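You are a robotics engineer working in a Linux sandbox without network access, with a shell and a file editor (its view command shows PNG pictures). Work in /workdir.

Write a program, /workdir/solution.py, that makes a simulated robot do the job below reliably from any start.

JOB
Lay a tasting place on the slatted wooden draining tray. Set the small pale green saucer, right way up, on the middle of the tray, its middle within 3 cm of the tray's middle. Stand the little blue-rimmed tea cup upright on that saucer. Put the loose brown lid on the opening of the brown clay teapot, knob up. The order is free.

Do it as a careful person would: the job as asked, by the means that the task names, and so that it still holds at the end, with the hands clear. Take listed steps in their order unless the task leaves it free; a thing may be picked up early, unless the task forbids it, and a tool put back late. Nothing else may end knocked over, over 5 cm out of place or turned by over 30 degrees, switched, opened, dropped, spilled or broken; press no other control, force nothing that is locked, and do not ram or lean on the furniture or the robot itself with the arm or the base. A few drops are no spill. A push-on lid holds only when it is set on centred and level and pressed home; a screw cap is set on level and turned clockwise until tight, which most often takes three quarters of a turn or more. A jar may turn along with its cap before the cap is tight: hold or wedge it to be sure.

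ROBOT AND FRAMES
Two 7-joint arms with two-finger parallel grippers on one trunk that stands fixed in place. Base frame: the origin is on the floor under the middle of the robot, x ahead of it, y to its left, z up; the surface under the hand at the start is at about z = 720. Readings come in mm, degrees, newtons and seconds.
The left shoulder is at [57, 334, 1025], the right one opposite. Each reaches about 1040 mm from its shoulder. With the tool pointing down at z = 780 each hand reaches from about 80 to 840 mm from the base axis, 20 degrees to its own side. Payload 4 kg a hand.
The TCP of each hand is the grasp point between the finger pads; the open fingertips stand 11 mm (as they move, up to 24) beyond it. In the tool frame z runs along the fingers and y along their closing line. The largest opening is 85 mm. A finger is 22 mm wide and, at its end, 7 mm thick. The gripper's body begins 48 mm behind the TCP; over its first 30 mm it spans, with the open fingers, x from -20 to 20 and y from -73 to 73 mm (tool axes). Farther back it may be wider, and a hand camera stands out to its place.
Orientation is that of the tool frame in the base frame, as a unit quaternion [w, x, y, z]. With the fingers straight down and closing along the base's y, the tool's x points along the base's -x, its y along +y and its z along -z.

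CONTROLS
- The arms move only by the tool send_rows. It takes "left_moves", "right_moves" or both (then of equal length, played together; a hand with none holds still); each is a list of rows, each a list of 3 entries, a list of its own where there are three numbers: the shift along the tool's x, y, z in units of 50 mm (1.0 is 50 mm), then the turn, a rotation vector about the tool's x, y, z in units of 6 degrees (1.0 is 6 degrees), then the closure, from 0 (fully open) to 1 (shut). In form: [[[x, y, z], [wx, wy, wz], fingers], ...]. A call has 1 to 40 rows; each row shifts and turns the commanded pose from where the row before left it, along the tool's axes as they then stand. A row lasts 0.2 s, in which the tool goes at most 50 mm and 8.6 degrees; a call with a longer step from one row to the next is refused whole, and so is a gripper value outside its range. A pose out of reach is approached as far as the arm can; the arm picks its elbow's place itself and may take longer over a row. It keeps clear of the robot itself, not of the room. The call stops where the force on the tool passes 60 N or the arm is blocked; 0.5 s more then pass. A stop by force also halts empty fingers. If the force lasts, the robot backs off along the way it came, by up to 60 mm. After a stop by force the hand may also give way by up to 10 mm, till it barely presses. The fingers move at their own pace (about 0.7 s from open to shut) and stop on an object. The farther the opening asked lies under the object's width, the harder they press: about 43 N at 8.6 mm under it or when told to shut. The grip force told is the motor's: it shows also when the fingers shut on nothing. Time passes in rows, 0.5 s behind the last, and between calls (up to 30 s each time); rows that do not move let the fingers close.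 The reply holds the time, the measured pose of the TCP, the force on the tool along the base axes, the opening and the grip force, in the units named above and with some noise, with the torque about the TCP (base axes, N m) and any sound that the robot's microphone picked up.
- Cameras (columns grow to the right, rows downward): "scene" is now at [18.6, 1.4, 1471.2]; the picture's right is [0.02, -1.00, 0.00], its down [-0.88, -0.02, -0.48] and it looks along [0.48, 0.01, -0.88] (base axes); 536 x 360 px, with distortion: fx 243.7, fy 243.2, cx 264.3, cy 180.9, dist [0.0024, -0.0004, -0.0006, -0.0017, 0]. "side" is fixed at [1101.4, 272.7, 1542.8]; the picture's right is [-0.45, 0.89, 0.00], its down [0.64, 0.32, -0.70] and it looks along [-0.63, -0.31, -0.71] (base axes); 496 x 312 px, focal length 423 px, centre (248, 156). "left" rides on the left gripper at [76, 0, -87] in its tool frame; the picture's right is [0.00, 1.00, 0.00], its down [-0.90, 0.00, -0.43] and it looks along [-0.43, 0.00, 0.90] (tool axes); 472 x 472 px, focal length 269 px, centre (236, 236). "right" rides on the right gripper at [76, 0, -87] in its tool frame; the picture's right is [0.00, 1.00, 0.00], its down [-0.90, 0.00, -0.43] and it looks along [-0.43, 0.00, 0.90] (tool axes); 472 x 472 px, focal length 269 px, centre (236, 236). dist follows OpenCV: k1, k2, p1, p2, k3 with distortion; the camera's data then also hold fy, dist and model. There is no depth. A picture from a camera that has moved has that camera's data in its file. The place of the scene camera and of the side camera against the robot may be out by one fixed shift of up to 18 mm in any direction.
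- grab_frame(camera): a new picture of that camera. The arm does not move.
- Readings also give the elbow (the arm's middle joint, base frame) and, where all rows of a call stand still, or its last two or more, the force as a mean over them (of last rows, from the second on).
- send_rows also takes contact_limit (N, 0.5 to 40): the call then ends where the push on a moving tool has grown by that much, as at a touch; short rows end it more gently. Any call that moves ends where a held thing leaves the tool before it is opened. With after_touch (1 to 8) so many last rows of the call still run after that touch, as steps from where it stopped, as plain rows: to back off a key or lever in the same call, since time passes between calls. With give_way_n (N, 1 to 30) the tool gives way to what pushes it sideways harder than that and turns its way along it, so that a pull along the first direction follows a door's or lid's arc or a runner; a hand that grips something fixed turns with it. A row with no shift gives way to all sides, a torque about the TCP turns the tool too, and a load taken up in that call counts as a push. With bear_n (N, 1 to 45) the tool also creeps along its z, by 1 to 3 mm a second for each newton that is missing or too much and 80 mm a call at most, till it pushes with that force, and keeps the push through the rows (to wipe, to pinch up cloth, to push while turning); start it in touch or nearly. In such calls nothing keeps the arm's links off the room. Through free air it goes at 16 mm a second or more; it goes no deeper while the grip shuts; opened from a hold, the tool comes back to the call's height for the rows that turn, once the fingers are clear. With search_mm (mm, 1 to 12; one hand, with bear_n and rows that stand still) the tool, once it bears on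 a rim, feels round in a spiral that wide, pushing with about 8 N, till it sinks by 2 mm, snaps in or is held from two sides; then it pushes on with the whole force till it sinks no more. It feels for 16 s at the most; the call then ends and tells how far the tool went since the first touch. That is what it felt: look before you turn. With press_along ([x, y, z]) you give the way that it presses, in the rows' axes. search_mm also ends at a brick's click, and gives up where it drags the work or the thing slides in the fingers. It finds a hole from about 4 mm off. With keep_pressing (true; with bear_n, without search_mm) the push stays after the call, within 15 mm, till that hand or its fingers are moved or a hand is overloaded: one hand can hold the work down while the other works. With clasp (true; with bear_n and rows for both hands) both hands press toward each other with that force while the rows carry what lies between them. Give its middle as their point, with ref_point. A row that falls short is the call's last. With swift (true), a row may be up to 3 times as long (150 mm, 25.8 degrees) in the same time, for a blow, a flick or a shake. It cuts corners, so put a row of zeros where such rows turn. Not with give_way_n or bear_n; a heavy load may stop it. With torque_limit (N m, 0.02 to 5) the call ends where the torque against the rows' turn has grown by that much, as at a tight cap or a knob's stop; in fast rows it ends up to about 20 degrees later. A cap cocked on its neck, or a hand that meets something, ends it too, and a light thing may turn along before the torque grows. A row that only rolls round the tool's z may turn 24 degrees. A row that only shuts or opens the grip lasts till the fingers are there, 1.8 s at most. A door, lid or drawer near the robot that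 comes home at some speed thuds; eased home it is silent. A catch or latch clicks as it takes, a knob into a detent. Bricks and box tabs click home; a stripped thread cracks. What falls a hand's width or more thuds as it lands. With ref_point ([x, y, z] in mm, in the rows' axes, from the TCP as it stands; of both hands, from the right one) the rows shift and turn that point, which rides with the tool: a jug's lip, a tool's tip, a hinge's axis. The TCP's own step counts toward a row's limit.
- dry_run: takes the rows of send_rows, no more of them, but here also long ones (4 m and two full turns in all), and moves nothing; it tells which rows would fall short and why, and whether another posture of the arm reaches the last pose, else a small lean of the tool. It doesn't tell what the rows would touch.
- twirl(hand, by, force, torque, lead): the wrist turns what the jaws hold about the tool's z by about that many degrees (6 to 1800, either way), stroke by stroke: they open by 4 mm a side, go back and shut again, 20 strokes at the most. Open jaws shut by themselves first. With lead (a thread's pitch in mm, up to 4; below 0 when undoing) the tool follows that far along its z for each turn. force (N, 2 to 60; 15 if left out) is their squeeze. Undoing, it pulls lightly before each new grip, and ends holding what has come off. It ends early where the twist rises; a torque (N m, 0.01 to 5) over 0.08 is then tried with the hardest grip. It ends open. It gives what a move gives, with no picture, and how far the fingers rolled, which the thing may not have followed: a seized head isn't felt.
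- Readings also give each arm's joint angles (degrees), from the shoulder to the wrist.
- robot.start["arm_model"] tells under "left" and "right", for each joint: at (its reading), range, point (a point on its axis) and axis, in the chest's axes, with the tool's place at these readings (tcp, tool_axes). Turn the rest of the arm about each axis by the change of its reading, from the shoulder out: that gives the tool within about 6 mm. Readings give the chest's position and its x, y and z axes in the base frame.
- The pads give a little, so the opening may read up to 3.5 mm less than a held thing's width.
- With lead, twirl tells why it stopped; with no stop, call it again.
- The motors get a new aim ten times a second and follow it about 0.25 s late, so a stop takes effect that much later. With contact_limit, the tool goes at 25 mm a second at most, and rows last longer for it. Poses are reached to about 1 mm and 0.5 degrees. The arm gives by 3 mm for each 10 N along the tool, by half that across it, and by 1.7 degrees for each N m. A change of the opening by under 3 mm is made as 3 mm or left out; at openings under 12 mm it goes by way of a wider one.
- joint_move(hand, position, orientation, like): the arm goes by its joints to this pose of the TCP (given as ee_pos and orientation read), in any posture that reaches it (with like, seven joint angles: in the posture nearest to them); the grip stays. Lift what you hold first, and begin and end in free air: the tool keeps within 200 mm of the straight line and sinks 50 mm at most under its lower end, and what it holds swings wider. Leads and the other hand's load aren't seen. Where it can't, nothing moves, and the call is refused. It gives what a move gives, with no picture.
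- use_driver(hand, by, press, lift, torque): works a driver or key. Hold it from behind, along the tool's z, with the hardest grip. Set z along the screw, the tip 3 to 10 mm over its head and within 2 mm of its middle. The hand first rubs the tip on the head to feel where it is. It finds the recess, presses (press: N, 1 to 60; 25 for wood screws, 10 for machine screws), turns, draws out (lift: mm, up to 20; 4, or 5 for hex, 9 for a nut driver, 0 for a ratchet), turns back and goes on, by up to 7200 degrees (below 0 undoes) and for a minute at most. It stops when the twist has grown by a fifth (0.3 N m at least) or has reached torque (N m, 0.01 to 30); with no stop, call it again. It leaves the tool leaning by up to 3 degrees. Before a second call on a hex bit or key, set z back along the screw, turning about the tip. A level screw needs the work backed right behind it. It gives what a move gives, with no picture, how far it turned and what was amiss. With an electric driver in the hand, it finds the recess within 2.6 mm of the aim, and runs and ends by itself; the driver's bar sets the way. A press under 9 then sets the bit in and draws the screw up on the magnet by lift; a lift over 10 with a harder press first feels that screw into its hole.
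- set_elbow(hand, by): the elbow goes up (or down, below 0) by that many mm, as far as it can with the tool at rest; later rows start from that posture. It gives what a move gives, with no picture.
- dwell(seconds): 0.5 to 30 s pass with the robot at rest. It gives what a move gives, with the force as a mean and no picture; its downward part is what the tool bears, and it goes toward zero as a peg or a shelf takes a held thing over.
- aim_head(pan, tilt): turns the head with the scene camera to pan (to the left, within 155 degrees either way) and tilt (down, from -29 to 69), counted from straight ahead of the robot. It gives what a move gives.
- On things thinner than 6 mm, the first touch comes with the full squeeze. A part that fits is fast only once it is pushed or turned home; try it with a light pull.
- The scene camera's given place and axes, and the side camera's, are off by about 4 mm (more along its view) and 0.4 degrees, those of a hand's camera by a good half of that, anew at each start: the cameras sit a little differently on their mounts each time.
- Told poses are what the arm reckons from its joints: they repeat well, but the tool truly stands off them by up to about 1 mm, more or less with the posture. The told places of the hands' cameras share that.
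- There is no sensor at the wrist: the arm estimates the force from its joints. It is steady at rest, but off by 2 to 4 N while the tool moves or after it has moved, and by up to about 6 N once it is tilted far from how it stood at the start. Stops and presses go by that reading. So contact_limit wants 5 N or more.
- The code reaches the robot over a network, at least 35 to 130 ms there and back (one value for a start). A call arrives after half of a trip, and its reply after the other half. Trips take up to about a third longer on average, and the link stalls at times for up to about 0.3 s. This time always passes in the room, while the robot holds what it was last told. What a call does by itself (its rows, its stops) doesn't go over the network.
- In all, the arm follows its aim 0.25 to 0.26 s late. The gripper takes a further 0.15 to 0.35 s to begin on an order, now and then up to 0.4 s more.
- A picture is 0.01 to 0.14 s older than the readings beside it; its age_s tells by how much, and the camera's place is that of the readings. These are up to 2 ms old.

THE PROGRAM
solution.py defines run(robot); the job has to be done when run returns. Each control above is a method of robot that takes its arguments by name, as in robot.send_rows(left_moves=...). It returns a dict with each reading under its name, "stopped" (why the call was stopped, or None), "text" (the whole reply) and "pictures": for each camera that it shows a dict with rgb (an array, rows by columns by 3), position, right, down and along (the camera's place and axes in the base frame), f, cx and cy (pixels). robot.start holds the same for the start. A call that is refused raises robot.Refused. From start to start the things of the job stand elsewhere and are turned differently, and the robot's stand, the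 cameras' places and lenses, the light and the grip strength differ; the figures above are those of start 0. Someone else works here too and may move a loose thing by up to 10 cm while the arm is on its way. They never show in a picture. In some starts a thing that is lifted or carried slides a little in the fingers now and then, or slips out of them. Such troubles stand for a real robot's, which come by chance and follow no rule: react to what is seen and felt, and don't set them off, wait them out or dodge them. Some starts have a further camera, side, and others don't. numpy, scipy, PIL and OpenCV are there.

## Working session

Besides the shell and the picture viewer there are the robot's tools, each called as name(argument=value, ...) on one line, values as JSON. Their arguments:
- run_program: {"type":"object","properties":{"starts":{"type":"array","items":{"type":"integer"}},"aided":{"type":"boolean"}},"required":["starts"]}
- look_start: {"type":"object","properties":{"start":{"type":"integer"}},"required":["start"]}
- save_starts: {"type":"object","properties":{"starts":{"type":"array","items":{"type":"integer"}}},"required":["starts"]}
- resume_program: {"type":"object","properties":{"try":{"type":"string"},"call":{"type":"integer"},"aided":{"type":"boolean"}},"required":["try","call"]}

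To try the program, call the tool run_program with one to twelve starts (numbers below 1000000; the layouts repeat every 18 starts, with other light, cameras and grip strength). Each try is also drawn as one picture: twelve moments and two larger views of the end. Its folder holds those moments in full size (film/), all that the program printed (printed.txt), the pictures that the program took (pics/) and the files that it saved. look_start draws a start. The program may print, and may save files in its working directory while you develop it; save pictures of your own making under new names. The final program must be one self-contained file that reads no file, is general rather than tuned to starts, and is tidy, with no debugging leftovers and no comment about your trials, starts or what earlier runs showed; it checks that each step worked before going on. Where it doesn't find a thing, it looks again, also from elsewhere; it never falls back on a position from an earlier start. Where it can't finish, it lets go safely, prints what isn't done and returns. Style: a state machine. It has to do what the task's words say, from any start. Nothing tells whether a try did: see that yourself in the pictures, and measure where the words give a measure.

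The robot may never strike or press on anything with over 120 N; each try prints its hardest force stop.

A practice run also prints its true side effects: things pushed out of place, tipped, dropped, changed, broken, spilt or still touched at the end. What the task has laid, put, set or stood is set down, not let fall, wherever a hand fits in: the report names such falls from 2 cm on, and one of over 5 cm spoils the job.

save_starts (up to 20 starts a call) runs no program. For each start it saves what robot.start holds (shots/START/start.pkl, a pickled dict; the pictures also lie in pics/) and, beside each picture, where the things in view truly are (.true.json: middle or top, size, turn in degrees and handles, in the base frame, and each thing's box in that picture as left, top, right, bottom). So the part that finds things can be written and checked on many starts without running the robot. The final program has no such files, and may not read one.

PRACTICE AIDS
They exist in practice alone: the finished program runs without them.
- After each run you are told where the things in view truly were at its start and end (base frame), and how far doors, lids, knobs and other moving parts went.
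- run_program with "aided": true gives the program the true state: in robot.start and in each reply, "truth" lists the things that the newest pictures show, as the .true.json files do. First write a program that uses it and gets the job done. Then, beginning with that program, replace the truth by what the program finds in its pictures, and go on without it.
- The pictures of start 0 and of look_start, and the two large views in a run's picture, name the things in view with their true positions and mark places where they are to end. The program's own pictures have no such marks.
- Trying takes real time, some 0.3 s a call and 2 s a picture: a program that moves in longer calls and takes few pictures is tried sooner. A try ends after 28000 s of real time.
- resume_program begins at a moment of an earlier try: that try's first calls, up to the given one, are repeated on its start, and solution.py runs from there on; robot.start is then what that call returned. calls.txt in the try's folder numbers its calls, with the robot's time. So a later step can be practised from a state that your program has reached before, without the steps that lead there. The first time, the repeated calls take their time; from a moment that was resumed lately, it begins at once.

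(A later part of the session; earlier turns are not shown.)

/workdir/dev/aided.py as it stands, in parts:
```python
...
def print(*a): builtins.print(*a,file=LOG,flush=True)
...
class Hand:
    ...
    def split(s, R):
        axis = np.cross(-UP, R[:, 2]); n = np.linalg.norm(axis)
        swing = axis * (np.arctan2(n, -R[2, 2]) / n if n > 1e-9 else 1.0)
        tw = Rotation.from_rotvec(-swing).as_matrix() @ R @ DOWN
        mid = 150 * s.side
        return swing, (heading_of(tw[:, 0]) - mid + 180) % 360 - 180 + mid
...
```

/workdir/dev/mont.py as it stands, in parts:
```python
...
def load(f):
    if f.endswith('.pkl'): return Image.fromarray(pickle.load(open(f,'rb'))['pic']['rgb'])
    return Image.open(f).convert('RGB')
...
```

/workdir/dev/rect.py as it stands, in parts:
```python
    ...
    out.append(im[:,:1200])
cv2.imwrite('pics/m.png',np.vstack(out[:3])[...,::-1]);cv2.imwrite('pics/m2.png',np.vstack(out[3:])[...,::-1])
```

```bash
cd /workdir; cat > dev/data.py <<'E'
import pickle,glob,json,os,numpy as np
def shots():
    for d in sorted(glob.glob('/workdir/shots/*'),key=lambda s:int(s.split('/')[-1])):
        s=pickle.load(open(d+'/start.pkl','rb')); th={}
        for f in glob.glob(d+'/pics/*.true.json'):
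            for t in json.load(open(f))['things']: th[t['name']]={**th.get(t['name'],{}),**t}
        for c,p in s['pictures'].items():
            yield d.split('/')[-1]+':'+c,{'pic':p,'truth':th,'cam':c,'read':s,'tag':'start'}
def runs(pat='00[67]_*',tags=None):
    for f in sorted(glob.glob('/workdir/runs/'+pat+'/*.pkl')):
        tag=os.path.basename(f)[:-4].split('_',1)[1]
        if tags and tag not in tags: continue
        x=pickle.load(open(f,'rb')); x['tag']=tag
        yield f[14:-4],x
def bearing(d): return np.array([np.cos(np.radians(d)),np.sin(np.radians(d))])
def true_xy(x,kind):
    n={'lid':'teapot lid','pot':'clay teapot','cup':'tea cup','saucer':'saucer','tray':'slatted tea tray'}[kind]
    t=x['truth'].get(n)
    if not t or 'centre' not in t: return None
    c=np.array(t['centre'],float)
    if kind=='pot': c[:2]+=3.3*bearing(t['yaw'])
    return c
E
cat > dev/col.py <<'E'
import sys; sys.path.insert(0,'dev')
from data import *; import cv2, itertools
import matplotlib; 
E
python3 dev/col.py; cat > dev/col.py <<'E'
import sys; sys.path.insert(0,'dev')
from data import *; import cv2, itertools
np.set_printoptions(precision=2,suppress=True,linewidth=200)
def proj(p,X):
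    d=X-p['position']; z=d@p['along']
    return np.stack([p['cx']+p['f']*(d@p['right'])/z,p['cy']+p['f']*(d@p['down'])/z],-1)
S={}
for name,x in itertools.chain(shots(),runs(tags=('survey','tray','scene','lidnear','cupnear','potlook','saucerfar','cupover'))):
    p=x['pic']; im=cv2.GaussianBlur(p['rgb'].astype(np.float32),(0,0),0.8)+6; L=np.log(im)
    F=np.stack([L[...,0]-L[...,1],L[...,1]-L[...,2],L[...,1]],-1)
    hand=x['cam'] in('left','right'); out={}
    for k,kind,r,dz in(('lid','lid',22,-5),('pot','pot',44,30),('mouth','pot',18,37),('saucer','saucer',35,5),('cuprim','cup',31.3,21),('cupin','cup',20,21),('tray','tray',90,18),('table','lid',70,-20)):
        c=true_xy(x,kind)
        if c is None or (kind=='lid' and c[2]>745) or (kind=='cup' and c[2]>745): continue
        a=np.linspace(0,6.28,60); uv=proj(p,c+np.stack([r*np.cos(a),r*np.sin(a),0*a+dz],-1))
        if uv.min()<2 or uv[:,0].max()>F.shape[1]-2 or uv[:,1].max()>(272 if hand else F.shape[0]-2): continue
        out[k]=np.median(F[uv[:,1].astype(int),uv[:,0].astype(int)],0)
    for k,v in out.items():
        S.setdefault((hand,k),[]).append(v)
        if 'table' in out and k!='table': S.setdefault((hand,k+'-table'),[]).append(v-out['table'])
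for k,v in sorted(S.items()):
    v=np.array(v); print(k,len(v),*[np.percentile(v[:,i],[0,5,50,95,100]) for i in range(3)])
E
python3 dev/col.py; python3 - <<'E'
import pickle,glob
print([ (d.split('/')[-1],len(pickle.load(open(d+'/start.pkl','rb'))['pictures'])) for d in glob.glob('shots/1??')])
E
```

```text
(False, 'cupin') 89 [-0.05 -0.03  0.03  0.08  0.1 ] [-0.06 -0.01  0.05  0.1   0.14] [3.83 4.62 4.94 5.23 5.35]
(False, 'cupin-table') 89 [-0.37 -0.35 -0.28 -0.2  -0.02] [-0.36 -0.25 -0.15 -0.06  0.03] [-0.49  0.06  0.61  0.89  1.16]
(False, 'cuprim') 89 [-0.03 -0.    0.08  0.21  0.23] [-0.04 -0.01  0.04  0.1   0.15] [3.95 4.2  4.56 4.94 5.35]
(False, 'cuprim-table') 89 [-0.36 -0.33 -0.23 -0.11  0.08] [-0.28 -0.25 -0.16 -0.08  0.06] [-0.74 -0.21  0.21  0.61  1.16]
(False, 'lid') 89 [0.26 0.28 0.37 0.42 0.43] [0.23 0.27 0.38 0.45 0.49] [3.79 3.94 4.22 4.49 4.57]
(False, 'lid-table') 89 [-0.05 -0.01  0.05  0.14  0.23] [0.05 0.08 0.18 0.25 0.31] [-0.79 -0.41 -0.11  0.06  0.19]
(False, 'mouth') 89 [0.34 0.38 0.5  0.62 0.71] [0.26 0.31 0.43 0.54 0.58] [2.27 2.49 3.02 3.56 4.06]
(False, 'mouth-table') 89 [0.   0.06 0.19 0.34 0.43] [-0.02  0.06  0.22  0.35  0.59] [-2.02 -1.87 -1.35 -0.79 -0.26]
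(False, 'pot') 89 [0.2  0.26 0.36 0.42 0.48] [0.18 0.23 0.36 0.49 0.53] [3.77 4.   4.25 4.56 4.67]
(False, 'pot-table') 89 [-0.06 -0.04  0.04  0.14  0.33] [0.   0.04 0.16 0.28 0.38] [-0.97 -0.48 -0.06  0.26  0.41]
(False, 'saucer') 89 [-0.18 -0.16 -0.11 -0.06  0.03] [0.01 0.07 0.12 0.16 0.21] [4.96 5.13 5.34 5.48 5.56]
(False, 'saucer-table') 89 [-0.5  -0.48 -0.42 -0.35 -0.17] [-0.24 -0.17 -0.08  0.    0.11] [0.22 0.68 0.96 1.2  1.36]
(False, 'table') 89 [0.03 0.21 0.31 0.39 0.43] [-0.    0.11  0.2   0.3   0.34] [3.82 4.03 4.36 4.7  5.17]
(False, 'tray') 85 [0.04 0.17 0.23 0.29 0.32] [0.01 0.29 0.42 0.49 0.55] [4.58 4.62 4.82 5.06 5.25]
(False, 'tray-table') 85 [-0.36 -0.15 -0.08 -0.    0.19] [-0.24  0.08  0.23  0.29  0.38] [-0.33  0.24  0.48  0.72  1.06]
(True, 'cupin') 75 [-0.04 -0.02  0.03  0.07  0.08] [-0.27  0.02  0.07  0.11  0.14] [4.47 4.76 5.05 5.31 5.38]
(True, 'cupin-table') 18 [-0.35 -0.34 -0.29 -0.24 -0.23] [-0.18 -0.18 -0.14 -0.06 -0.05] [0.31 0.4  0.61 0.77 0.81]
(True, 'cuprim') 55 [-0.08 -0.06  0.01  0.07  0.08] [-0.18 -0.13 -0.05  0.07  0.09] [4.27 4.59 4.82 5.08 5.19]
(True, 'cuprim-table') 15 [-0.35 -0.35 -0.3  -0.23 -0.2 ] [-0.3  -0.3  -0.24 -0.13 -0.11] [0.13 0.17 0.36 0.61 0.69]
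(True, 'lid') 77 [0.27 0.32 0.38 0.42 0.43] [0.28 0.36 0.42 0.49 0.51] [4.01 4.1  4.35 4.59 4.63]
(True, 'lid-table') 46 [0.02 0.02 0.06 0.13 0.18] [0.16 0.19 0.23 0.31 0.34] [-0.3  -0.29 -0.14 -0.02  0.09]
(True, 'mouth') 54 [0.39 0.4  0.45 0.5  0.54] [0.4  0.41 0.5  0.61 0.62] [2.88 2.96 3.3  3.66 3.73]
(True, 'mouth-table') 32 [0.1  0.11 0.15 0.23 0.24] [0.26 0.28 0.33 0.45 0.46] [-1.5  -1.41 -1.14 -0.87 -0.83]
(True, 'pot') 50 [0.28 0.29 0.36 0.4  0.42] [0.27 0.32 0.4  0.49 0.5 ] [4.14 4.31 4.5  4.68 4.73]
(True, 'pot-table') 29 [-0.01  0.01  0.05  0.13  0.15] [0.12 0.13 0.19 0.28 0.32] [-0.25 -0.2   0.    0.14  0.18]
(True, 'saucer') 78 [-0.18 -0.16 -0.1  -0.    0.  ] [-0.    0.    0.11  0.16  0.17] [5.1  5.28 5.45 5.56 5.56]
(True, 'saucer-table') 9 [-0.48 -0.47 -0.41 -0.36 -0.36] [-0.14 -0.14 -0.11 -0.08 -0.07] [0.75 0.84 1.13 1.24 1.25]
(True, 'table') 46 [0.24 0.24 0.3  0.36 0.4 ] [0.1  0.12 0.19 0.25 0.28] [4.06 4.14 4.46 4.74 4.78]
(True, 'tray') 24 [0.19 0.19 0.23 0.25 0.25] [0.37 0.38 0.41 0.47 0.48] [4.79 4.83 4.95 5.23 5.23]
[('108', 4), ('102', 4), ('106', 4), ('113', 4), ('112', 4), ('119', 4), ('109', 4), ('100', 4), ('104', 4), ('105', 4), ('117', 4), ('118', 4), ('103', 4), ('111', 4), ('116', 4), ('115', 4), ('110', 4), ('107', 4), ('114', 4), ('101', 4)]Traceback (most recent call last):
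  File "/workdir/dev/col.py", line 3, in <module>
    import matplotlib;
    ^^^^^^^^^^^^^^^^^
ModuleNotFoundError: No module named 'matplotlib'
```

```bash
cd /workdir; cat > dev/feat.py <<'E'
import sys; sys.path.insert(0,'dev')
from data import *; import cv2
rows=[]
for f in ['007_start1/01_survey','007_start6/01_survey','007_start8/08_potlook','007_start9/01_survey','007_start5/08_potlook']:
    g=glob.glob('runs/'+f.split('/')[0]+'/*'+f.split('_')[-1]+'.pkl'); x=pickle.load(open(sorted(g)[0],'rb')); rgb=x['pic']['rgb'][:300]
    im=cv2.GaussianBlur(rgb.astype(np.float32),(0,0),0.8)+6; L=np.log(im)
    a=L[...,0]-L[...,1]; b=L[...,1]-L[...,2]
    def v(z,lo,hi): return np.repeat(np.clip((z-lo)/(hi-lo)*255,0,255).astype(np.uint8)[...,None],3,2)
    rows.append(np.hstack([rgb,v(a,-0.2,0.5),v(b,-0.2,0.6),v(b-0.6*a,-0.15,0.3)]))
cv2.imwrite('pics/m.png',np.vstack(rows)[...,::-1])
E
python3 dev/feat.py
```

```text
(no output)
```

View /workdir/pics/m.png

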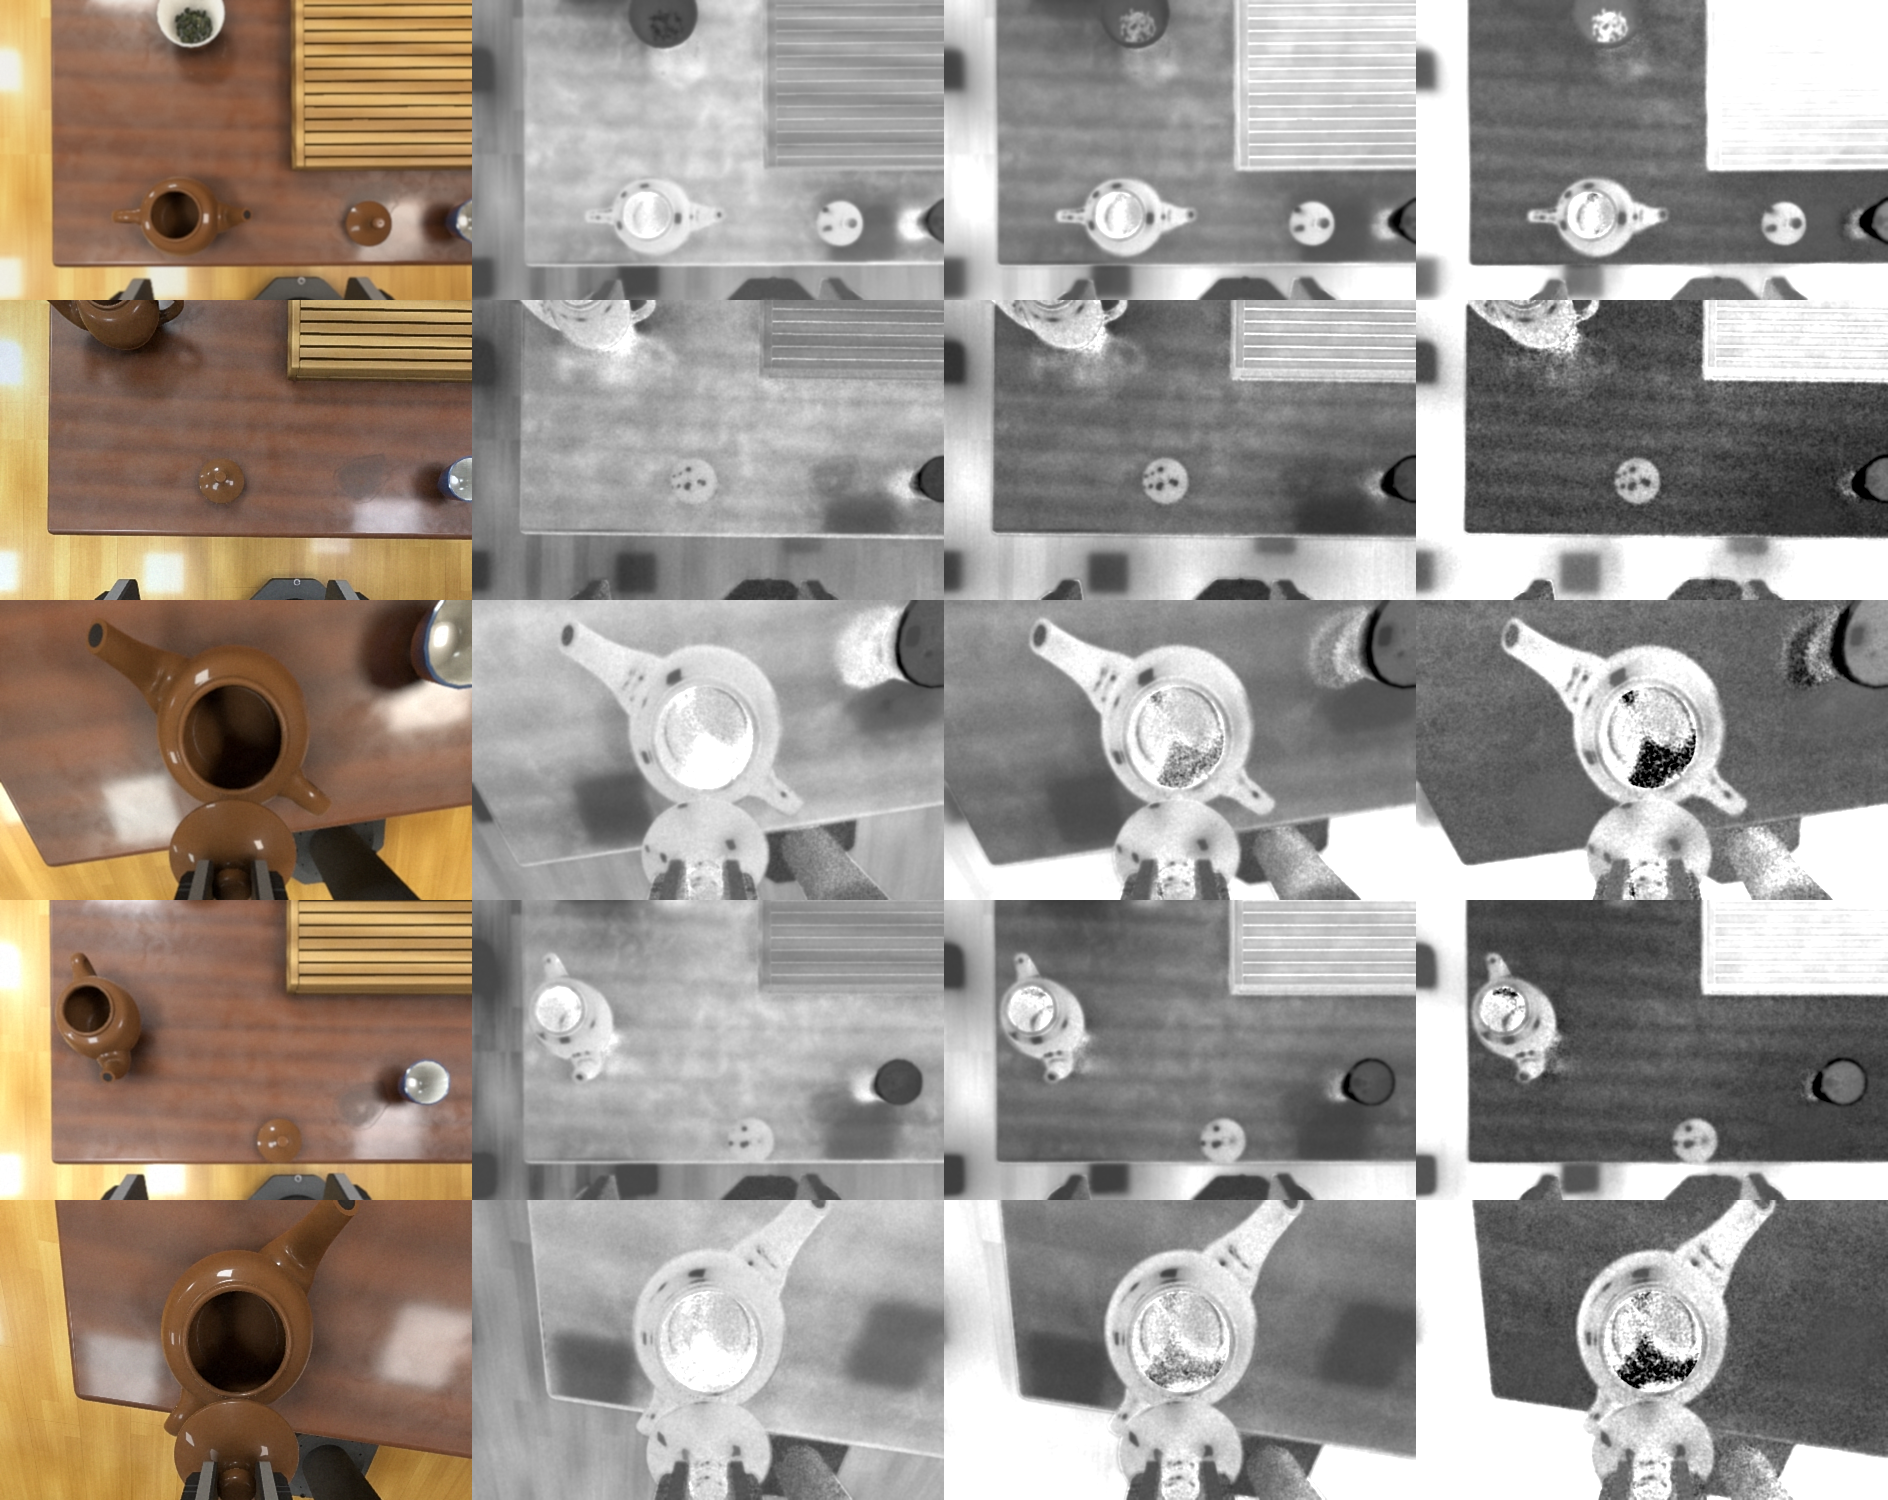

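```bash
cd /workdir; ls; ls dev runs; cat dev/aided.py
```

```text
dev
pics
runs
shots
solution.py
start0
tools_list.py
dev:
aided.py
ana.py
col.py
data.py
e1.py
e2.py
e3.py
e4.py
feat.py
lib0.py
mont.py
rect.py

runs:
002_start0
003_start0
004_start0
005_start0
006_start0
007_start1
007_start10
007_start11
007_start12
007_start2
007_start3
007_start4
007_start5
007_start6
007_start7
007_start8
007_start9
008_start10
008_start3
008_start8
import numpy as np, pickle, itertools
LOG=open('log.txt','w')
import builtins
def print(*a): builtins.print(*a,file=LOG,flush=True)
from scipy.spatial.transform import Rotation

UP = np.array([0.0, 0.0, 1.0])
DOWN = np.diag([-1.0, 1.0, -1.0])
CAMERA = np.array([76.0, 0.0, -87.0])
TABLE = 720.0
DEEP = 18
def bearing(deg): return np.array([np.cos(np.radians(deg)), np.sin(np.radians(deg)), 0.0])
def heading_of(v): return float(np.degrees(np.arctan2(v[1], v[0])))
def at(xy, z): return np.array([xy[0], xy[1], z], float)
def attitude(yaw, heading=0.0, tilt=0.0):
    swing = Rotation.from_rotvec(np.cross(bearing(heading), UP) * np.radians(tilt))
    return (swing * Rotation.from_euler("z", yaw, degrees=True)).as_matrix() @ DOWN
def leaning(heading, tilt): return attitude(heading + 180, heading, tilt)
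def tip_length(w): return np.sqrt(57.5 ** 2 - (w / 2 - 5.5) ** 2) - 33.0

class Hand:
    def __init__(s, job, name):
        s.job, s.name = job, name
        s.side = 1 if name == "left" else -1
        s.shoulder = np.array([57, 334 * s.side, 1025.0])
        s.opening = 85.0
    @property
    def pos(s): return np.array(s.job.now[s.name + "_ee_pos"], float)
    @property
    def rot(s): return Rotation.from_quat(s.job.now[s.name + "_orientation"], scalar_first=True).as_matrix()
    @property
    def width(s): return s.job.now[s.name + "_width"]
    def split(s, R):
        axis = np.cross(-UP, R[:, 2]); n = np.linalg.norm(axis)
        swing = axis * (np.arctan2(n, -R[2, 2]) / n if n > 1e-9 else 1.0)
        tw = Rotation.from_rotvec(-swing).as_matrix() @ R @ DOWN
        mid = 150 * s.side
        return swing, (heading_of(tw[:, 0]) - mid + 180) % 360 - 180 + mid
    def rows(s, poses, step=40.0, turn=8.0):
        p, R = s.pos, s.rot
        out = []
        for p1, R1 in poses:
            (s0, y0), (s1, y1) = s.split(R), s.split(R1)
            ang = np.hypot(np.degrees(np.linalg.norm(s1 - s0)), y1 - y0)
            n = int(np.ceil(max(np.linalg.norm(p1 - p) / step, 1.05 * ang / turn, 1)))
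            d = (p1 - p) / n
            for k in np.arange(1, n + 1) / n:
                Rn = Rotation.from_rotvec(s0 + k * (s1 - s0)).as_matrix() @ attitude(y0 + k * (y1 - y0))
                out.append([(R.T @ d / 50).tolist(), (Rotation.from_matrix(R.T @ Rn).as_rotvec(degrees=True) / 6).tolist(), 1 - s.opening / 85])
                R = Rn
            p = p1
        return out
    def go(s, *poses, step=40.0, turn=8.0, **k):
        rows = s.rows(poses, step, turn)
        while rows:
            s.job.now = s.job.robot.send_rows(**{s.name + "_moves": rows[:40]}, **k); rows = rows[40:]
            if s.job.now["stopped"]: break
        r = s.job.now; err = np.linalg.norm(s.pos - poses[-1][0])
        print('  go', s.name, r['t'], s.pos, 'err %.1f' % err, 'F', r[s.name + '_ft_force'], 'w', s.width, (r['stopped'] or '')[:150], r['text'].split('\n')[-1][:200] if (err > 4 and not r['stopped']) or 'head pan' not in r['text'].split('\n')[-1] and not r['stopped'] else '', [v for k,v in r.items() if 'sound' in k or 'heard' in k])
        return not r["stopped"] and err < 4
    def grip(s, opening):
        s.opening = opening
        s.job.now = s.job.robot.send_rows(**{s.name + "_moves": [[[0, 0, 0], [0, 0, 0], 1 - opening / 85]] * 2})
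        print('  grip', s.name, s.width, s.job.now[s.name + '_grip_force'])
    def strain(s, p, R):
        d = np.linalg.norm(p - 309.5 * R[:, 2] - s.shoulder)
        return max(0, 400 - d) / 110 + max(0, d - 660) / 55
    def can(s, *poses):
        rows = s.rows(poses, 150, 30)
        r = s.job.robot.dry_run(**{s.name + "_moves": rows[:40]})
        ok = 'fall short' not in r['text']
        if not ok: print('  dry', r['text'][:200])
        return ok

class Job:
    def __init__(s, robot):
        s.robot, s.now = robot, robot.start
        s.L, s.R = Hand(s, "left"), Hand(s, "right")
        s.T = {t['name']: t for t in robot.start['truth']}
        s.n = 0
    def pic(s, cam, tag):
        r = s.robot.grab_frame(camera=cam)
        for t in r['truth']: s.T[t['name']] = t
        s.n += 1
        pickle.dump({'pic': r['pictures'][cam], 'truth': dict(s.T), 'seen':[t['name'] for t in r['truth']], 'cam': cam, 'read': {k: v for k, v in s.now.items() if k not in ('pictures', 'truth', 'arm_model')}}, open('%02d_%s.pkl' % (s.n, tag), 'wb'))
        print(tag, [(n, s.T[n]['centre'], s.T[n].get('tilt')) for n in ('saucer', 'tea cup', 'teapot lid', 'clay teapot') if n in [t['name'] for t in r['truth']]])
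    def xy(s, n): return at(s.T[n]['centre'], 0)
    def pot(s):
        t = s.T['clay teapot']; return s.xy('clay teapot') + 3.3 * bearing(t['yaw'])
    def both(s, a, b):
        ra, rb = s.L.rows(a), s.R.rows(b); n = max(len(ra), len(rb))
        for r in (ra, rb): r += [[[0, 0, 0], [0, 0, 0], r[-1][2]]] * (n - len(r))
        for i in range(0, n, 40): s.now = s.robot.send_rows(left_moves=ra[i:i + 40], right_moves=rb[i:i + 40])
        print('both', s.L.pos, s.R.pos, s.now['stopped'])
    def park_pose(s, h): return at([420, 470 * h.side], 1040), leaning(0, 15)
    def park(s, h): h.go((at(h.pos, max(h.pos[2], 880)), h.rot), s.park_pose(h))
    def view(s, target, height, R, ahead=0.0):
        ray = R @ np.array([-0.43, 0, 0.903]) + ahead * (R @ np.array([0.903, 0, 0.43]))
        return target - ray * height / -ray[2] - R @ CAMERA, R
    def run(s):
        R = leaning(0, 25)
        s.both([(at([370, 250], 1030), R)], [(at([370, -250], 1030), R)])
        s.pic('left', 'survey'); s.pic('right', 'survey')
        s.both([s.park_pose(s.L)], [s.park_pose(s.R)])
        s.robot.aim_head(pan=0, tilt=52); s.pic('scene', 'scene')
        for f in (s.lid, s.saucer, s.cup):
            for k in range(3):
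                if f(): break
        s.pic('scene', 'end')
    def tray_look(s, tag):
        t = s.xy('slatted tea tray')
        s.R.go((at(t - [165, 0, 0], 1020), leaning(0, 25))); s.pic('right', tag)
    def lid(s):
        h = s.L; n = 'teapot lid'
        hd = heading_of(s.xy(n) - h.shoulder); R = leaning(hd, 0)
        h.opening = 85
        h.go((at(s.xy(n), 900), R)); s.pic(h.name, 'lidfar')
        h.go((at(s.xy(n), 830), R)); s.pic(h.name, 'lidnear')
        h.opening = 45
        h.go((at(s.xy(n), 800), R))
        z = TABLE + 26 + tip_length(18)
        h.go((at(s.xy(n), z), R), step=5, contact_limit=10); s.pic(h.name, 'lidpre')
        h.grip(0)
        if h.width < 10: h.grip(60); h.go((at(h.pos, 880), R)); return False
        ok = h.go((at(h.pos, z + 55), R), step=10); s.pic(h.name, 'lidlift')
        if h.width < 10: h.grip(60); h.go((at(h.pos, 880), R)); s.pic(h.name, 'lidlost'); return False
        R2 = leaning(heading_of(s.pot() - h.shoulder), 0)
        d = s.pot() - at(h.pos, 0); L = np.linalg.norm(d)
        way = [(at(h.pos + d * max(0, L - 170) / L, z + 55), R), (at(h.pos + d * max(0, L - 140) / L, z + 105), R)]
        u = bearing(heading_of(s.pot() - h.shoulder))
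        h.go(*way, (at(s.pot() - 55 * u, z + 115), R2), step=25); s.pic(h.name, 'potlook')
        if h.width < 10: h.grip(60); h.go((at(h.pos, 900), R)); s.pic(h.name, 'lidlost'); return False
        h.go((at(s.pot(), z + 90), R2), step=15); s.pic(h.name, 'potover')
        off = at(h.pos - s.xy(n), 0); print('lid offset', off)
        h.go((at(s.pot() + off, z + 85), R2))
        h.go((at(s.pot() + off, z + 60), R2), step=2, contact_limit=6); print('lid dz', h.pos[2] - z); s.pic(h.name, 'lidset')
        h.grip(45); h.opening = 85
        h.go((at(h.pos, 910), R2), step=20); s.pic(h.name, 'liddone')
        s.park(h)
        return True
    def saucer(s):
        h = s.R; n = 'saucer'
        s.tray_look('tray')
        tray = s.xy('slatted tea tray')
        h.opening = 85
        hd = heading_of(s.xy(n) - h.shoulder)
        h.go((at(s.xy(n), 900), leaning(hd, 0))); s.pic(h.name, 'saucerfar')
        def scoop(c, hd, roll, r, z, floor=TABLE):
            R = attitude(hd + roll, hd, 50)
            low = -np.sign(R[2, 1])
            return at(c - r * bearing(hd), floor + z) - R @ np.array([0, low * 17, tip_length(20)]), R
        c = s.xy(n); cands = []
        for hd in range(-60, 121, 15):
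            for roll in (-90, 90):
                p, R = scoop(c, hd, roll, 65, 0)
                q = s.xy('tea cup'); clear = min(np.linalg.norm((p + R @ v - q)[:2]) for v in ([0, 0, 20], [0, 0, -20], [0, 0, -60], [76, 0, -87]))
                cands.append((h.strain(p, R) + max(0, 110 - clear) / 30 + abs(hd - 20) / 150 + (0.1 if roll > 0 else 0), hd, roll))
        hd2 = heading_of(tray - h.shoulder)
        for cost, hd, roll in sorted(cands):
            if h.can(scoop(c, hd, roll, 65, 60), scoop(c, hd, roll, 65, 0), scoop(c, hd, roll, 45, 90), scoop(tray, hd2, roll, 45, 90), scoop(tray, hd2, roll, 45, 35)): break
        print('saucer approach', cost, hd, roll)
        h.opening = 20
        h.go(scoop(c, hd, roll, 75, 70)); s.pic(h.name, 'saucernear'); c = s.xy(n)
        h.go(scoop(c, hd, roll, 62, 10), step=20)
        h.go(scoop(c, hd, roll, 62, -8), step=2, contact_limit=6)
        dz = h.pos[2] - scoop(c, hd, roll, 62, 0)[0][2]; print('touch', dz)
        h.go(scoop(c, hd, roll, 62, dz + 1), scoop(c, hd, roll, 44, dz + 1), step=3); s.pic(h.name, 'saucerpre')
        h.grip(0); p0 = h.pos; R = h.rot
        if h.width < 2: h.grip(20); h.go((at(h.pos, 880), R)); return False
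        up = np.sign(R[2, 1])
        F = np.array([0, up * 18.0, 115.5])
        foot = at(p0 + R @ F, TABLE + dz + 1)
        def stand(t, z=0.0, deeper=0.0):
            Rt = attitude(hd + roll, hd, t)
            return foot + z * UP - Rt @ (F - [0, 0, deeper]), Rt
        h.go(stand(50, -5), stand(40, -3), stand(30, -1), stand(20, 0), stand(10, 1), step=8, turn=3); s.pic(h.name, 'saucerstand')
        if h.width < 2: h.grip(20); h.go((at(h.pos, 880), R)); s.pic(h.name, 'saucerlost'); return False
        h.grip(16); s.pic(h.name, 'saucerloose')
        h.go(stand(10, 1, DEEP), step=4, contact_limit=10); s.pic(h.name, 'saucerdeep')
        h.grip(0); s.pic(h.name, 'saucerregrip')
        if h.width < 2: h.grip(20); h.go((at(h.pos, 880), R)); s.pic(h.name, 'saucerlost'); return False
        h.go(stand(10, 10, DEEP), stand(30, 12, DEEP), stand(50, 15, DEEP), stand(50, 50, DEEP), step=10, turn=5); s.pic(h.name, 'saucerlift')
        if h.width < 2: h.grip(20); h.go((at(h.pos, 880), R)); s.pic(h.name, 'saucerlost'); return False
        h.go(scoop(tray, hd2, roll, 40, 75), step=20, turn=5); s.pic(h.name, 'saucerover')
        if h.width < 2: h.grip(20); h.go((at(h.pos, 880), R)); s.pic(h.name, 'saucerlost'); return False
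        h.go(scoop(tray, hd2, roll, 40, 35 + dz + 1.5), step=3, contact_limit=6); s.pic(h.name, 'saucerdown'); print('down', h.pos[2] - scoop(tray, hd2, roll, 40, 35 + dz)[0][2])
        h.grip(20); s.pic(h.name, 'saucerfree')
        h.go(scoop(tray, hd2, roll, 45, 35 + dz + 2.5), scoop(tray, hd2, roll, 75, 35 + dz + 2.5), scoop(tray, hd2, roll, 90, 100), step=6)
        h.opening = 85
        s.tray_look('saucerdone')
        return True
    def cup(s):
        n = 'tea cup'; c = s.xy(n); g = s.xy('saucer'); cands = []
        for h in (s.L, s.R):
            hd2 = heading_of(g - h.shoulder)
            for tilt in (15, 25, 35):
                for hd in range(-90, 91, 15):
                    R, R2 = leaning(hd, tilt), leaning(hd2, tilt)
                    cost = h.strain(at(c, 760), R) + h.strain(at(g, 840), R2) + abs(tilt - 25) / 50 + abs(hd) / 200
                    cands.append((cost, h.name, tilt, hd, hd2))
        for cost, name, tilt, hd, hd2 in sorted(cands):
            h = s.L if name == 'left' else s.R; R, R2 = leaning(hd, tilt), leaning(hd2, tilt)
            s.park(s.R if h is s.L else s.L)
            if h.can((at(c, 860), R), (at(c, 758), R), (at(c, 820), R), (at(g, 830), R2), (at(g, 795), R2)): break
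        print('cup approach', cost, name, tilt, hd)
        h.opening = 85
        h.go((at(c - 40 * bearing(hd), 900), R)); s.pic(h.name, 'cupfar'); c = s.xy(n)
        h.go((at(c - 30 * bearing(hd), 820), R)); s.pic(h.name, 'cupnear'); c = s.xy(n)
        h.go((at(c, 790), R), (at(c, 760), R), step=5, contact_limit=10); s.pic(h.name, 'cuppre')
        h.grip(0)
        if h.width < 50: h.grip(85); h.go((at(h.pos, 880), R)); return False
        h.go((at(c, 820), R), step=10); s.pic(h.name, 'cuplift')
        if h.width < 50: h.grip(85); h.go((at(h.pos, 880), R)); s.pic(h.name, 'cuplost'); return False
        h.go((at(g - 70 * bearing(hd2), 828), R2), step=25); s.pic(h.name, 'cupover'); g = s.xy('saucer')
        if h.width < 50: h.grip(85); h.go((at(h.pos, 880), R)); s.pic(h.name, 'cuplost'); return False
        h.go((at(g, 820), R2), step=15); s.pic(h.name, 'cupover2')
        h.go((at(g, 785), R2), step=2, contact_limit=6); print('cup dz', h.pos[2] - 760); s.pic(h.name, 'cupset')
        h.grip(85)
        h.go((at(g - 25 * bearing(hd2), 890), R2), step=20); s.pic(h.name, 'cupdone')
        s.park(h)
        return True
def run(robot):
    np.set_printoptions(precision=1, suppress=True)
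    Job(robot).run()
```

```bash
cd /workdir; cat dev/data.py dev/mont.py dev/ana.py dev/feat.py dev/lib0.py; ls runs/007_start1 shots/0 shots/0/pics
```

```text
import pickle,glob,json,os,numpy as np
def shots():
    for d in sorted(glob.glob('/workdir/shots/*'),key=lambda s:int(s.split('/')[-1])):
        s=pickle.load(open(d+'/start.pkl','rb')); th={}
        for f in glob.glob(d+'/pics/*.true.json'):
            for t in json.load(open(f))['things']: th[t['name']]={**th.get(t['name'],{}),**t}
        for c,p in s['pictures'].items():
            yield d.split('/')[-1]+':'+c,{'pic':p,'truth':th,'cam':c,'read':s,'tag':'start'}
def runs(pat='00[67]_*',tags=None):
    for f in sorted(glob.glob('/workdir/runs/'+pat+'/*.pkl')):
        tag=os.path.basename(f)[:-4].split('_',1)[1]
        if tags and tag not in tags: continue
        x=pickle.load(open(f,'rb')); x['tag']=tag
        yield f[14:-4],x
def bearing(d): return np.array([np.cos(np.radians(d)),np.sin(np.radians(d))])
def true_xy(x,kind):
    n={'lid':'teapot lid','pot':'clay teapot','cup':'tea cup','saucer':'saucer','tray':'slatted tea tray'}[kind]
    t=x['truth'].get(n)
    if not t or 'centre' not in t: return None
    c=np.array(t['centre'],float)
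    if kind=='pot': c[:2]+=3.3*bearing(t['yaw'])
    return c
import sys,pickle
from PIL import Image
import numpy as np
def load(f):
    if f.endswith('.pkl'): return Image.fromarray(pickle.load(open(f,'rb'))['pic']['rgb'])
    return Image.open(f).convert('RGB')
out,cols,scale=sys.argv[1],int(sys.argv[2]),float(sys.argv[3])
ims=[load(f) for f in sys.argv[4:]]
ims=[i.resize((int(i.width*scale),int(i.height*scale)),Image.LANCZOS) for i in ims]
w=max(i.width for i in ims);h=max(i.height for i in ims)
W=Image.new('RGB',(w*cols,h*((len(ims)+cols-1)//cols)))
for k,i in enumerate(ims): W.paste(i,((k%cols)*w,(k//cols)*h))
W.save(out)
import pickle,glob,sys,numpy as np
from scipy.spatial.transform import Rotation as Rot
np.set_printoptions(precision=1,suppress=True)
for d in sys.argv[1:]:
    print('==',d)
    prev={}
    for f in sorted(glob.glob(d+'/*.pkl')):
        x=pickle.load(open(f,'rb')); tag=f.split('/')[-1][3:-4]; h=x['cam']
        n={'lid':'teapot lid','pot':'teapot lid','sau':'saucer','cup':'tea cup'}.get(tag[:3])
        for m in ('teapot lid','saucer','tea cup','clay teapot','slatted tea tray'):
            if m in x['truth']:
                c=np.array(x['truth'][m]['centre'])
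                if m in prev and np.linalg.norm(c-prev[m])>7 and (m!=n or tag.endswith(('far','near','pre','lost'))): print('     MOVED',m,prev[m],c,'tilt',x['truth'][m]['tilt'],'at',tag)
                prev[m]=c
        if n and tag.endswith(('lift','over','look','over2','set','lost')):
            t=x['truth'][n]; r=x['read']; R=Rot.from_quat(r[h+'_orientation'],scalar_first=True).as_matrix()
            print('  %s %s t%d w%.1f'%(tag,R.T@(np.array(t['centre'])-r[h+'_ee_pos']),t['tilt'],r[h+'_width']),end=';' if not tag.endswith(('set','lost','saucerover')) else '\n')
import sys; sys.path.insert(0,'dev')
from data import *; import cv2
rows=[]
for f in ['007_start1/01_survey','007_start6/01_survey','007_start8/08_potlook','007_start9/01_survey','007_start5/08_potlook']:
    g=glob.glob('runs/'+f.split('/')[0]+'/*'+f.split('_')[-1]+'.pkl'); x=pickle.load(open(sorted(g)[0],'rb')); rgb=x['pic']['rgb'][:300]
    im=cv2.GaussianBlur(rgb.astype(np.float32),(0,0),0.8)+6; L=np.log(im)
    a=L[...,0]-L[...,1]; b=L[...,1]-L[...,2]
    def v(z,lo,hi): return np.repeat(np.clip((z-lo)/(hi-lo)*255,0,255).astype(np.uint8)[...,None],3,2)
    rows.append(np.hstack([rgb,v(a,-0.2,0.5),v(b,-0.2,0.6),v(b-0.6*a,-0.15,0.3)]))
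cv2.imwrite('pics/m.png',np.vstack(rows)[...,::-1])
import numpy as np, pickle
from scipy.spatial.transform import Rotation as Rot, Slerp
from PIL import Image

def quat_R(q): return Rot.from_quat([q[1],q[2],q[3],q[0]]).as_matrix()
def R_quat(R):
    q=Rot.from_matrix(R).as_quat(); return [float(q[3]),float(q[0]),float(q[1]),float(q[2])]
DOWN=np.diag([-1.,1,-1])
def rz(a): return Rot.from_euler('z',a,degrees=True).as_matrix()
def rx(a): return Rot.from_euler('x',a,degrees=True).as_matrix()
def ry(a): return Rot.from_euler('y',a,degrees=True).as_matrix()
class Bot:
    def __init__(s,robot):
        s.r=robot; s.last=robot.start; s.grip={'left':0.,'right':0.}
        s.truth={}
        s.note(robot.start)
    def note(s,rep):
        s.last=rep
        for t in rep.get('truth',[]) or []:
            s.truth[t['name']]=t
        return rep
    def pose(s,h): return np.array(s.last[h+'_ee_pos'],float),quat_R(s.last[h+'_orientation'])
    def rows(s,h,ways,g=None,v=40,w=8):
        p,R=s.pose(h); out=[]
        g=s.grip[h] if g is None else g
        for p1,R1 in ways:
            p1=np.array(p1,float)
            rv=Rot.from_matrix(R.T@R1).as_rotvec()
            n=int(max(1,np.ceil(np.linalg.norm(p1-p)/v),np.ceil(np.degrees(np.linalg.norm(rv))/w)))
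            d=(p1-p)/n; dR=Rot.from_rotvec(rv/n).as_matrix()
            for i in range(n):
                out.append([(R.T@d/50).tolist(),(np.degrees(rv)/n/6).tolist(),g]); R=R@dR
            p=p1
        return out
    def move(s,h,p,R,g=None,v=40,w=8,**k):
        rows=s.rows(h,[(p,R)],g,v,w)
        if g is not None: s.grip[h]=g
        while rows:
            rep=s.note(s.r.send_rows(**{h+'_moves':rows[:40]},**k)); rows=rows[40:]
            if rep['stopped']: break
        s.show(h,p); return rep
    def show(s,h,p=None):
        r=s.last
        print('t',r['t'],h,r[h+'_ee_pos'],'want',None if p is None else np.round(p,1),'F',r[h+'_ft_force'],'T',r[h+'_ft_torque'],'w',r[h+'_width'],r[h+'_grip_force'],'stop',r['stopped'],'pics',list(r.get('pictures',{})))
    def fingers(s,h,g,n=1):
        s.grip[h]=g
        s.note(s.r.send_rows(**{h+'_moves':[[[0,0,0],[0,0,0],g]]*n})); s.show(h)
    def pic(s,cam,name=None):
        rep=s.r.grab_frame(camera=cam)
        for t in rep.get('truth',[]) or []: s.truth[t['name']]=t
        pc=rep['pictures'][cam]
        if name: pickle.dump({'pic':pc,'truth':rep.get('truth'),'read':{k:v for k,v in s.last.items() if k not in('pictures','truth')}},open(name+'.pkl','wb'))
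        return pc
CAM=np.array([76.,0,-87]); ALONG=np.array([-0.43,0,0.903])
def view(target,dist,R):
    return np.array(target,float)-R@(CAM+ALONG*dist)
def tipL(w): return 11+np.sqrt(57.5**2-(37-(85-w)/2)**2)-44
def tr(b,cam,name,n='saucer'):
    b.truth.pop(n,None); b.pic(cam,name); t=b.truth.get(n); print('   ',name,t and (t['centre'],t['tilt'],t['foot_top_z']))
runs/007_start1:
01_survey.pkl
02_survey.pkl
03_scene.pkl
04_lidfar.pkl
05_lidnear.pkl
06_lidpre.pkl
07_lidlift.pkl
08_potlook.pkl
09_potover.pkl
10_lidset.pkl
11_liddone.pkl
12_tray.pkl
13_saucerfar.pkl
14_saucernear.pkl
15_saucerpre.pkl
16_saucerlift.pkl
17_saucerover.pkl
18_saucerdown.pkl
19_saucerdone.pkl
20_cupfar.pkl
21_cupnear.pkl
22_cuppre.pkl
23_cuplift.pkl
24_cupover.pkl
25_cupover2.pkl
26_cupset.pkl
27_cupdone.pkl
28_end.pkl
calls.txt
film
film.png
log.txt
pics
printed.txt
solution.py

shots/0:
pics
start.pkl

shots/0/pics:
000_left.json
000_left.png
000_left.true.json
000_right.json
000_right.png
000_right.true.json
000_scene.json
000_scene.png
000_scene.true.json
000_side.json
000_side.png
000_side.true.json
```

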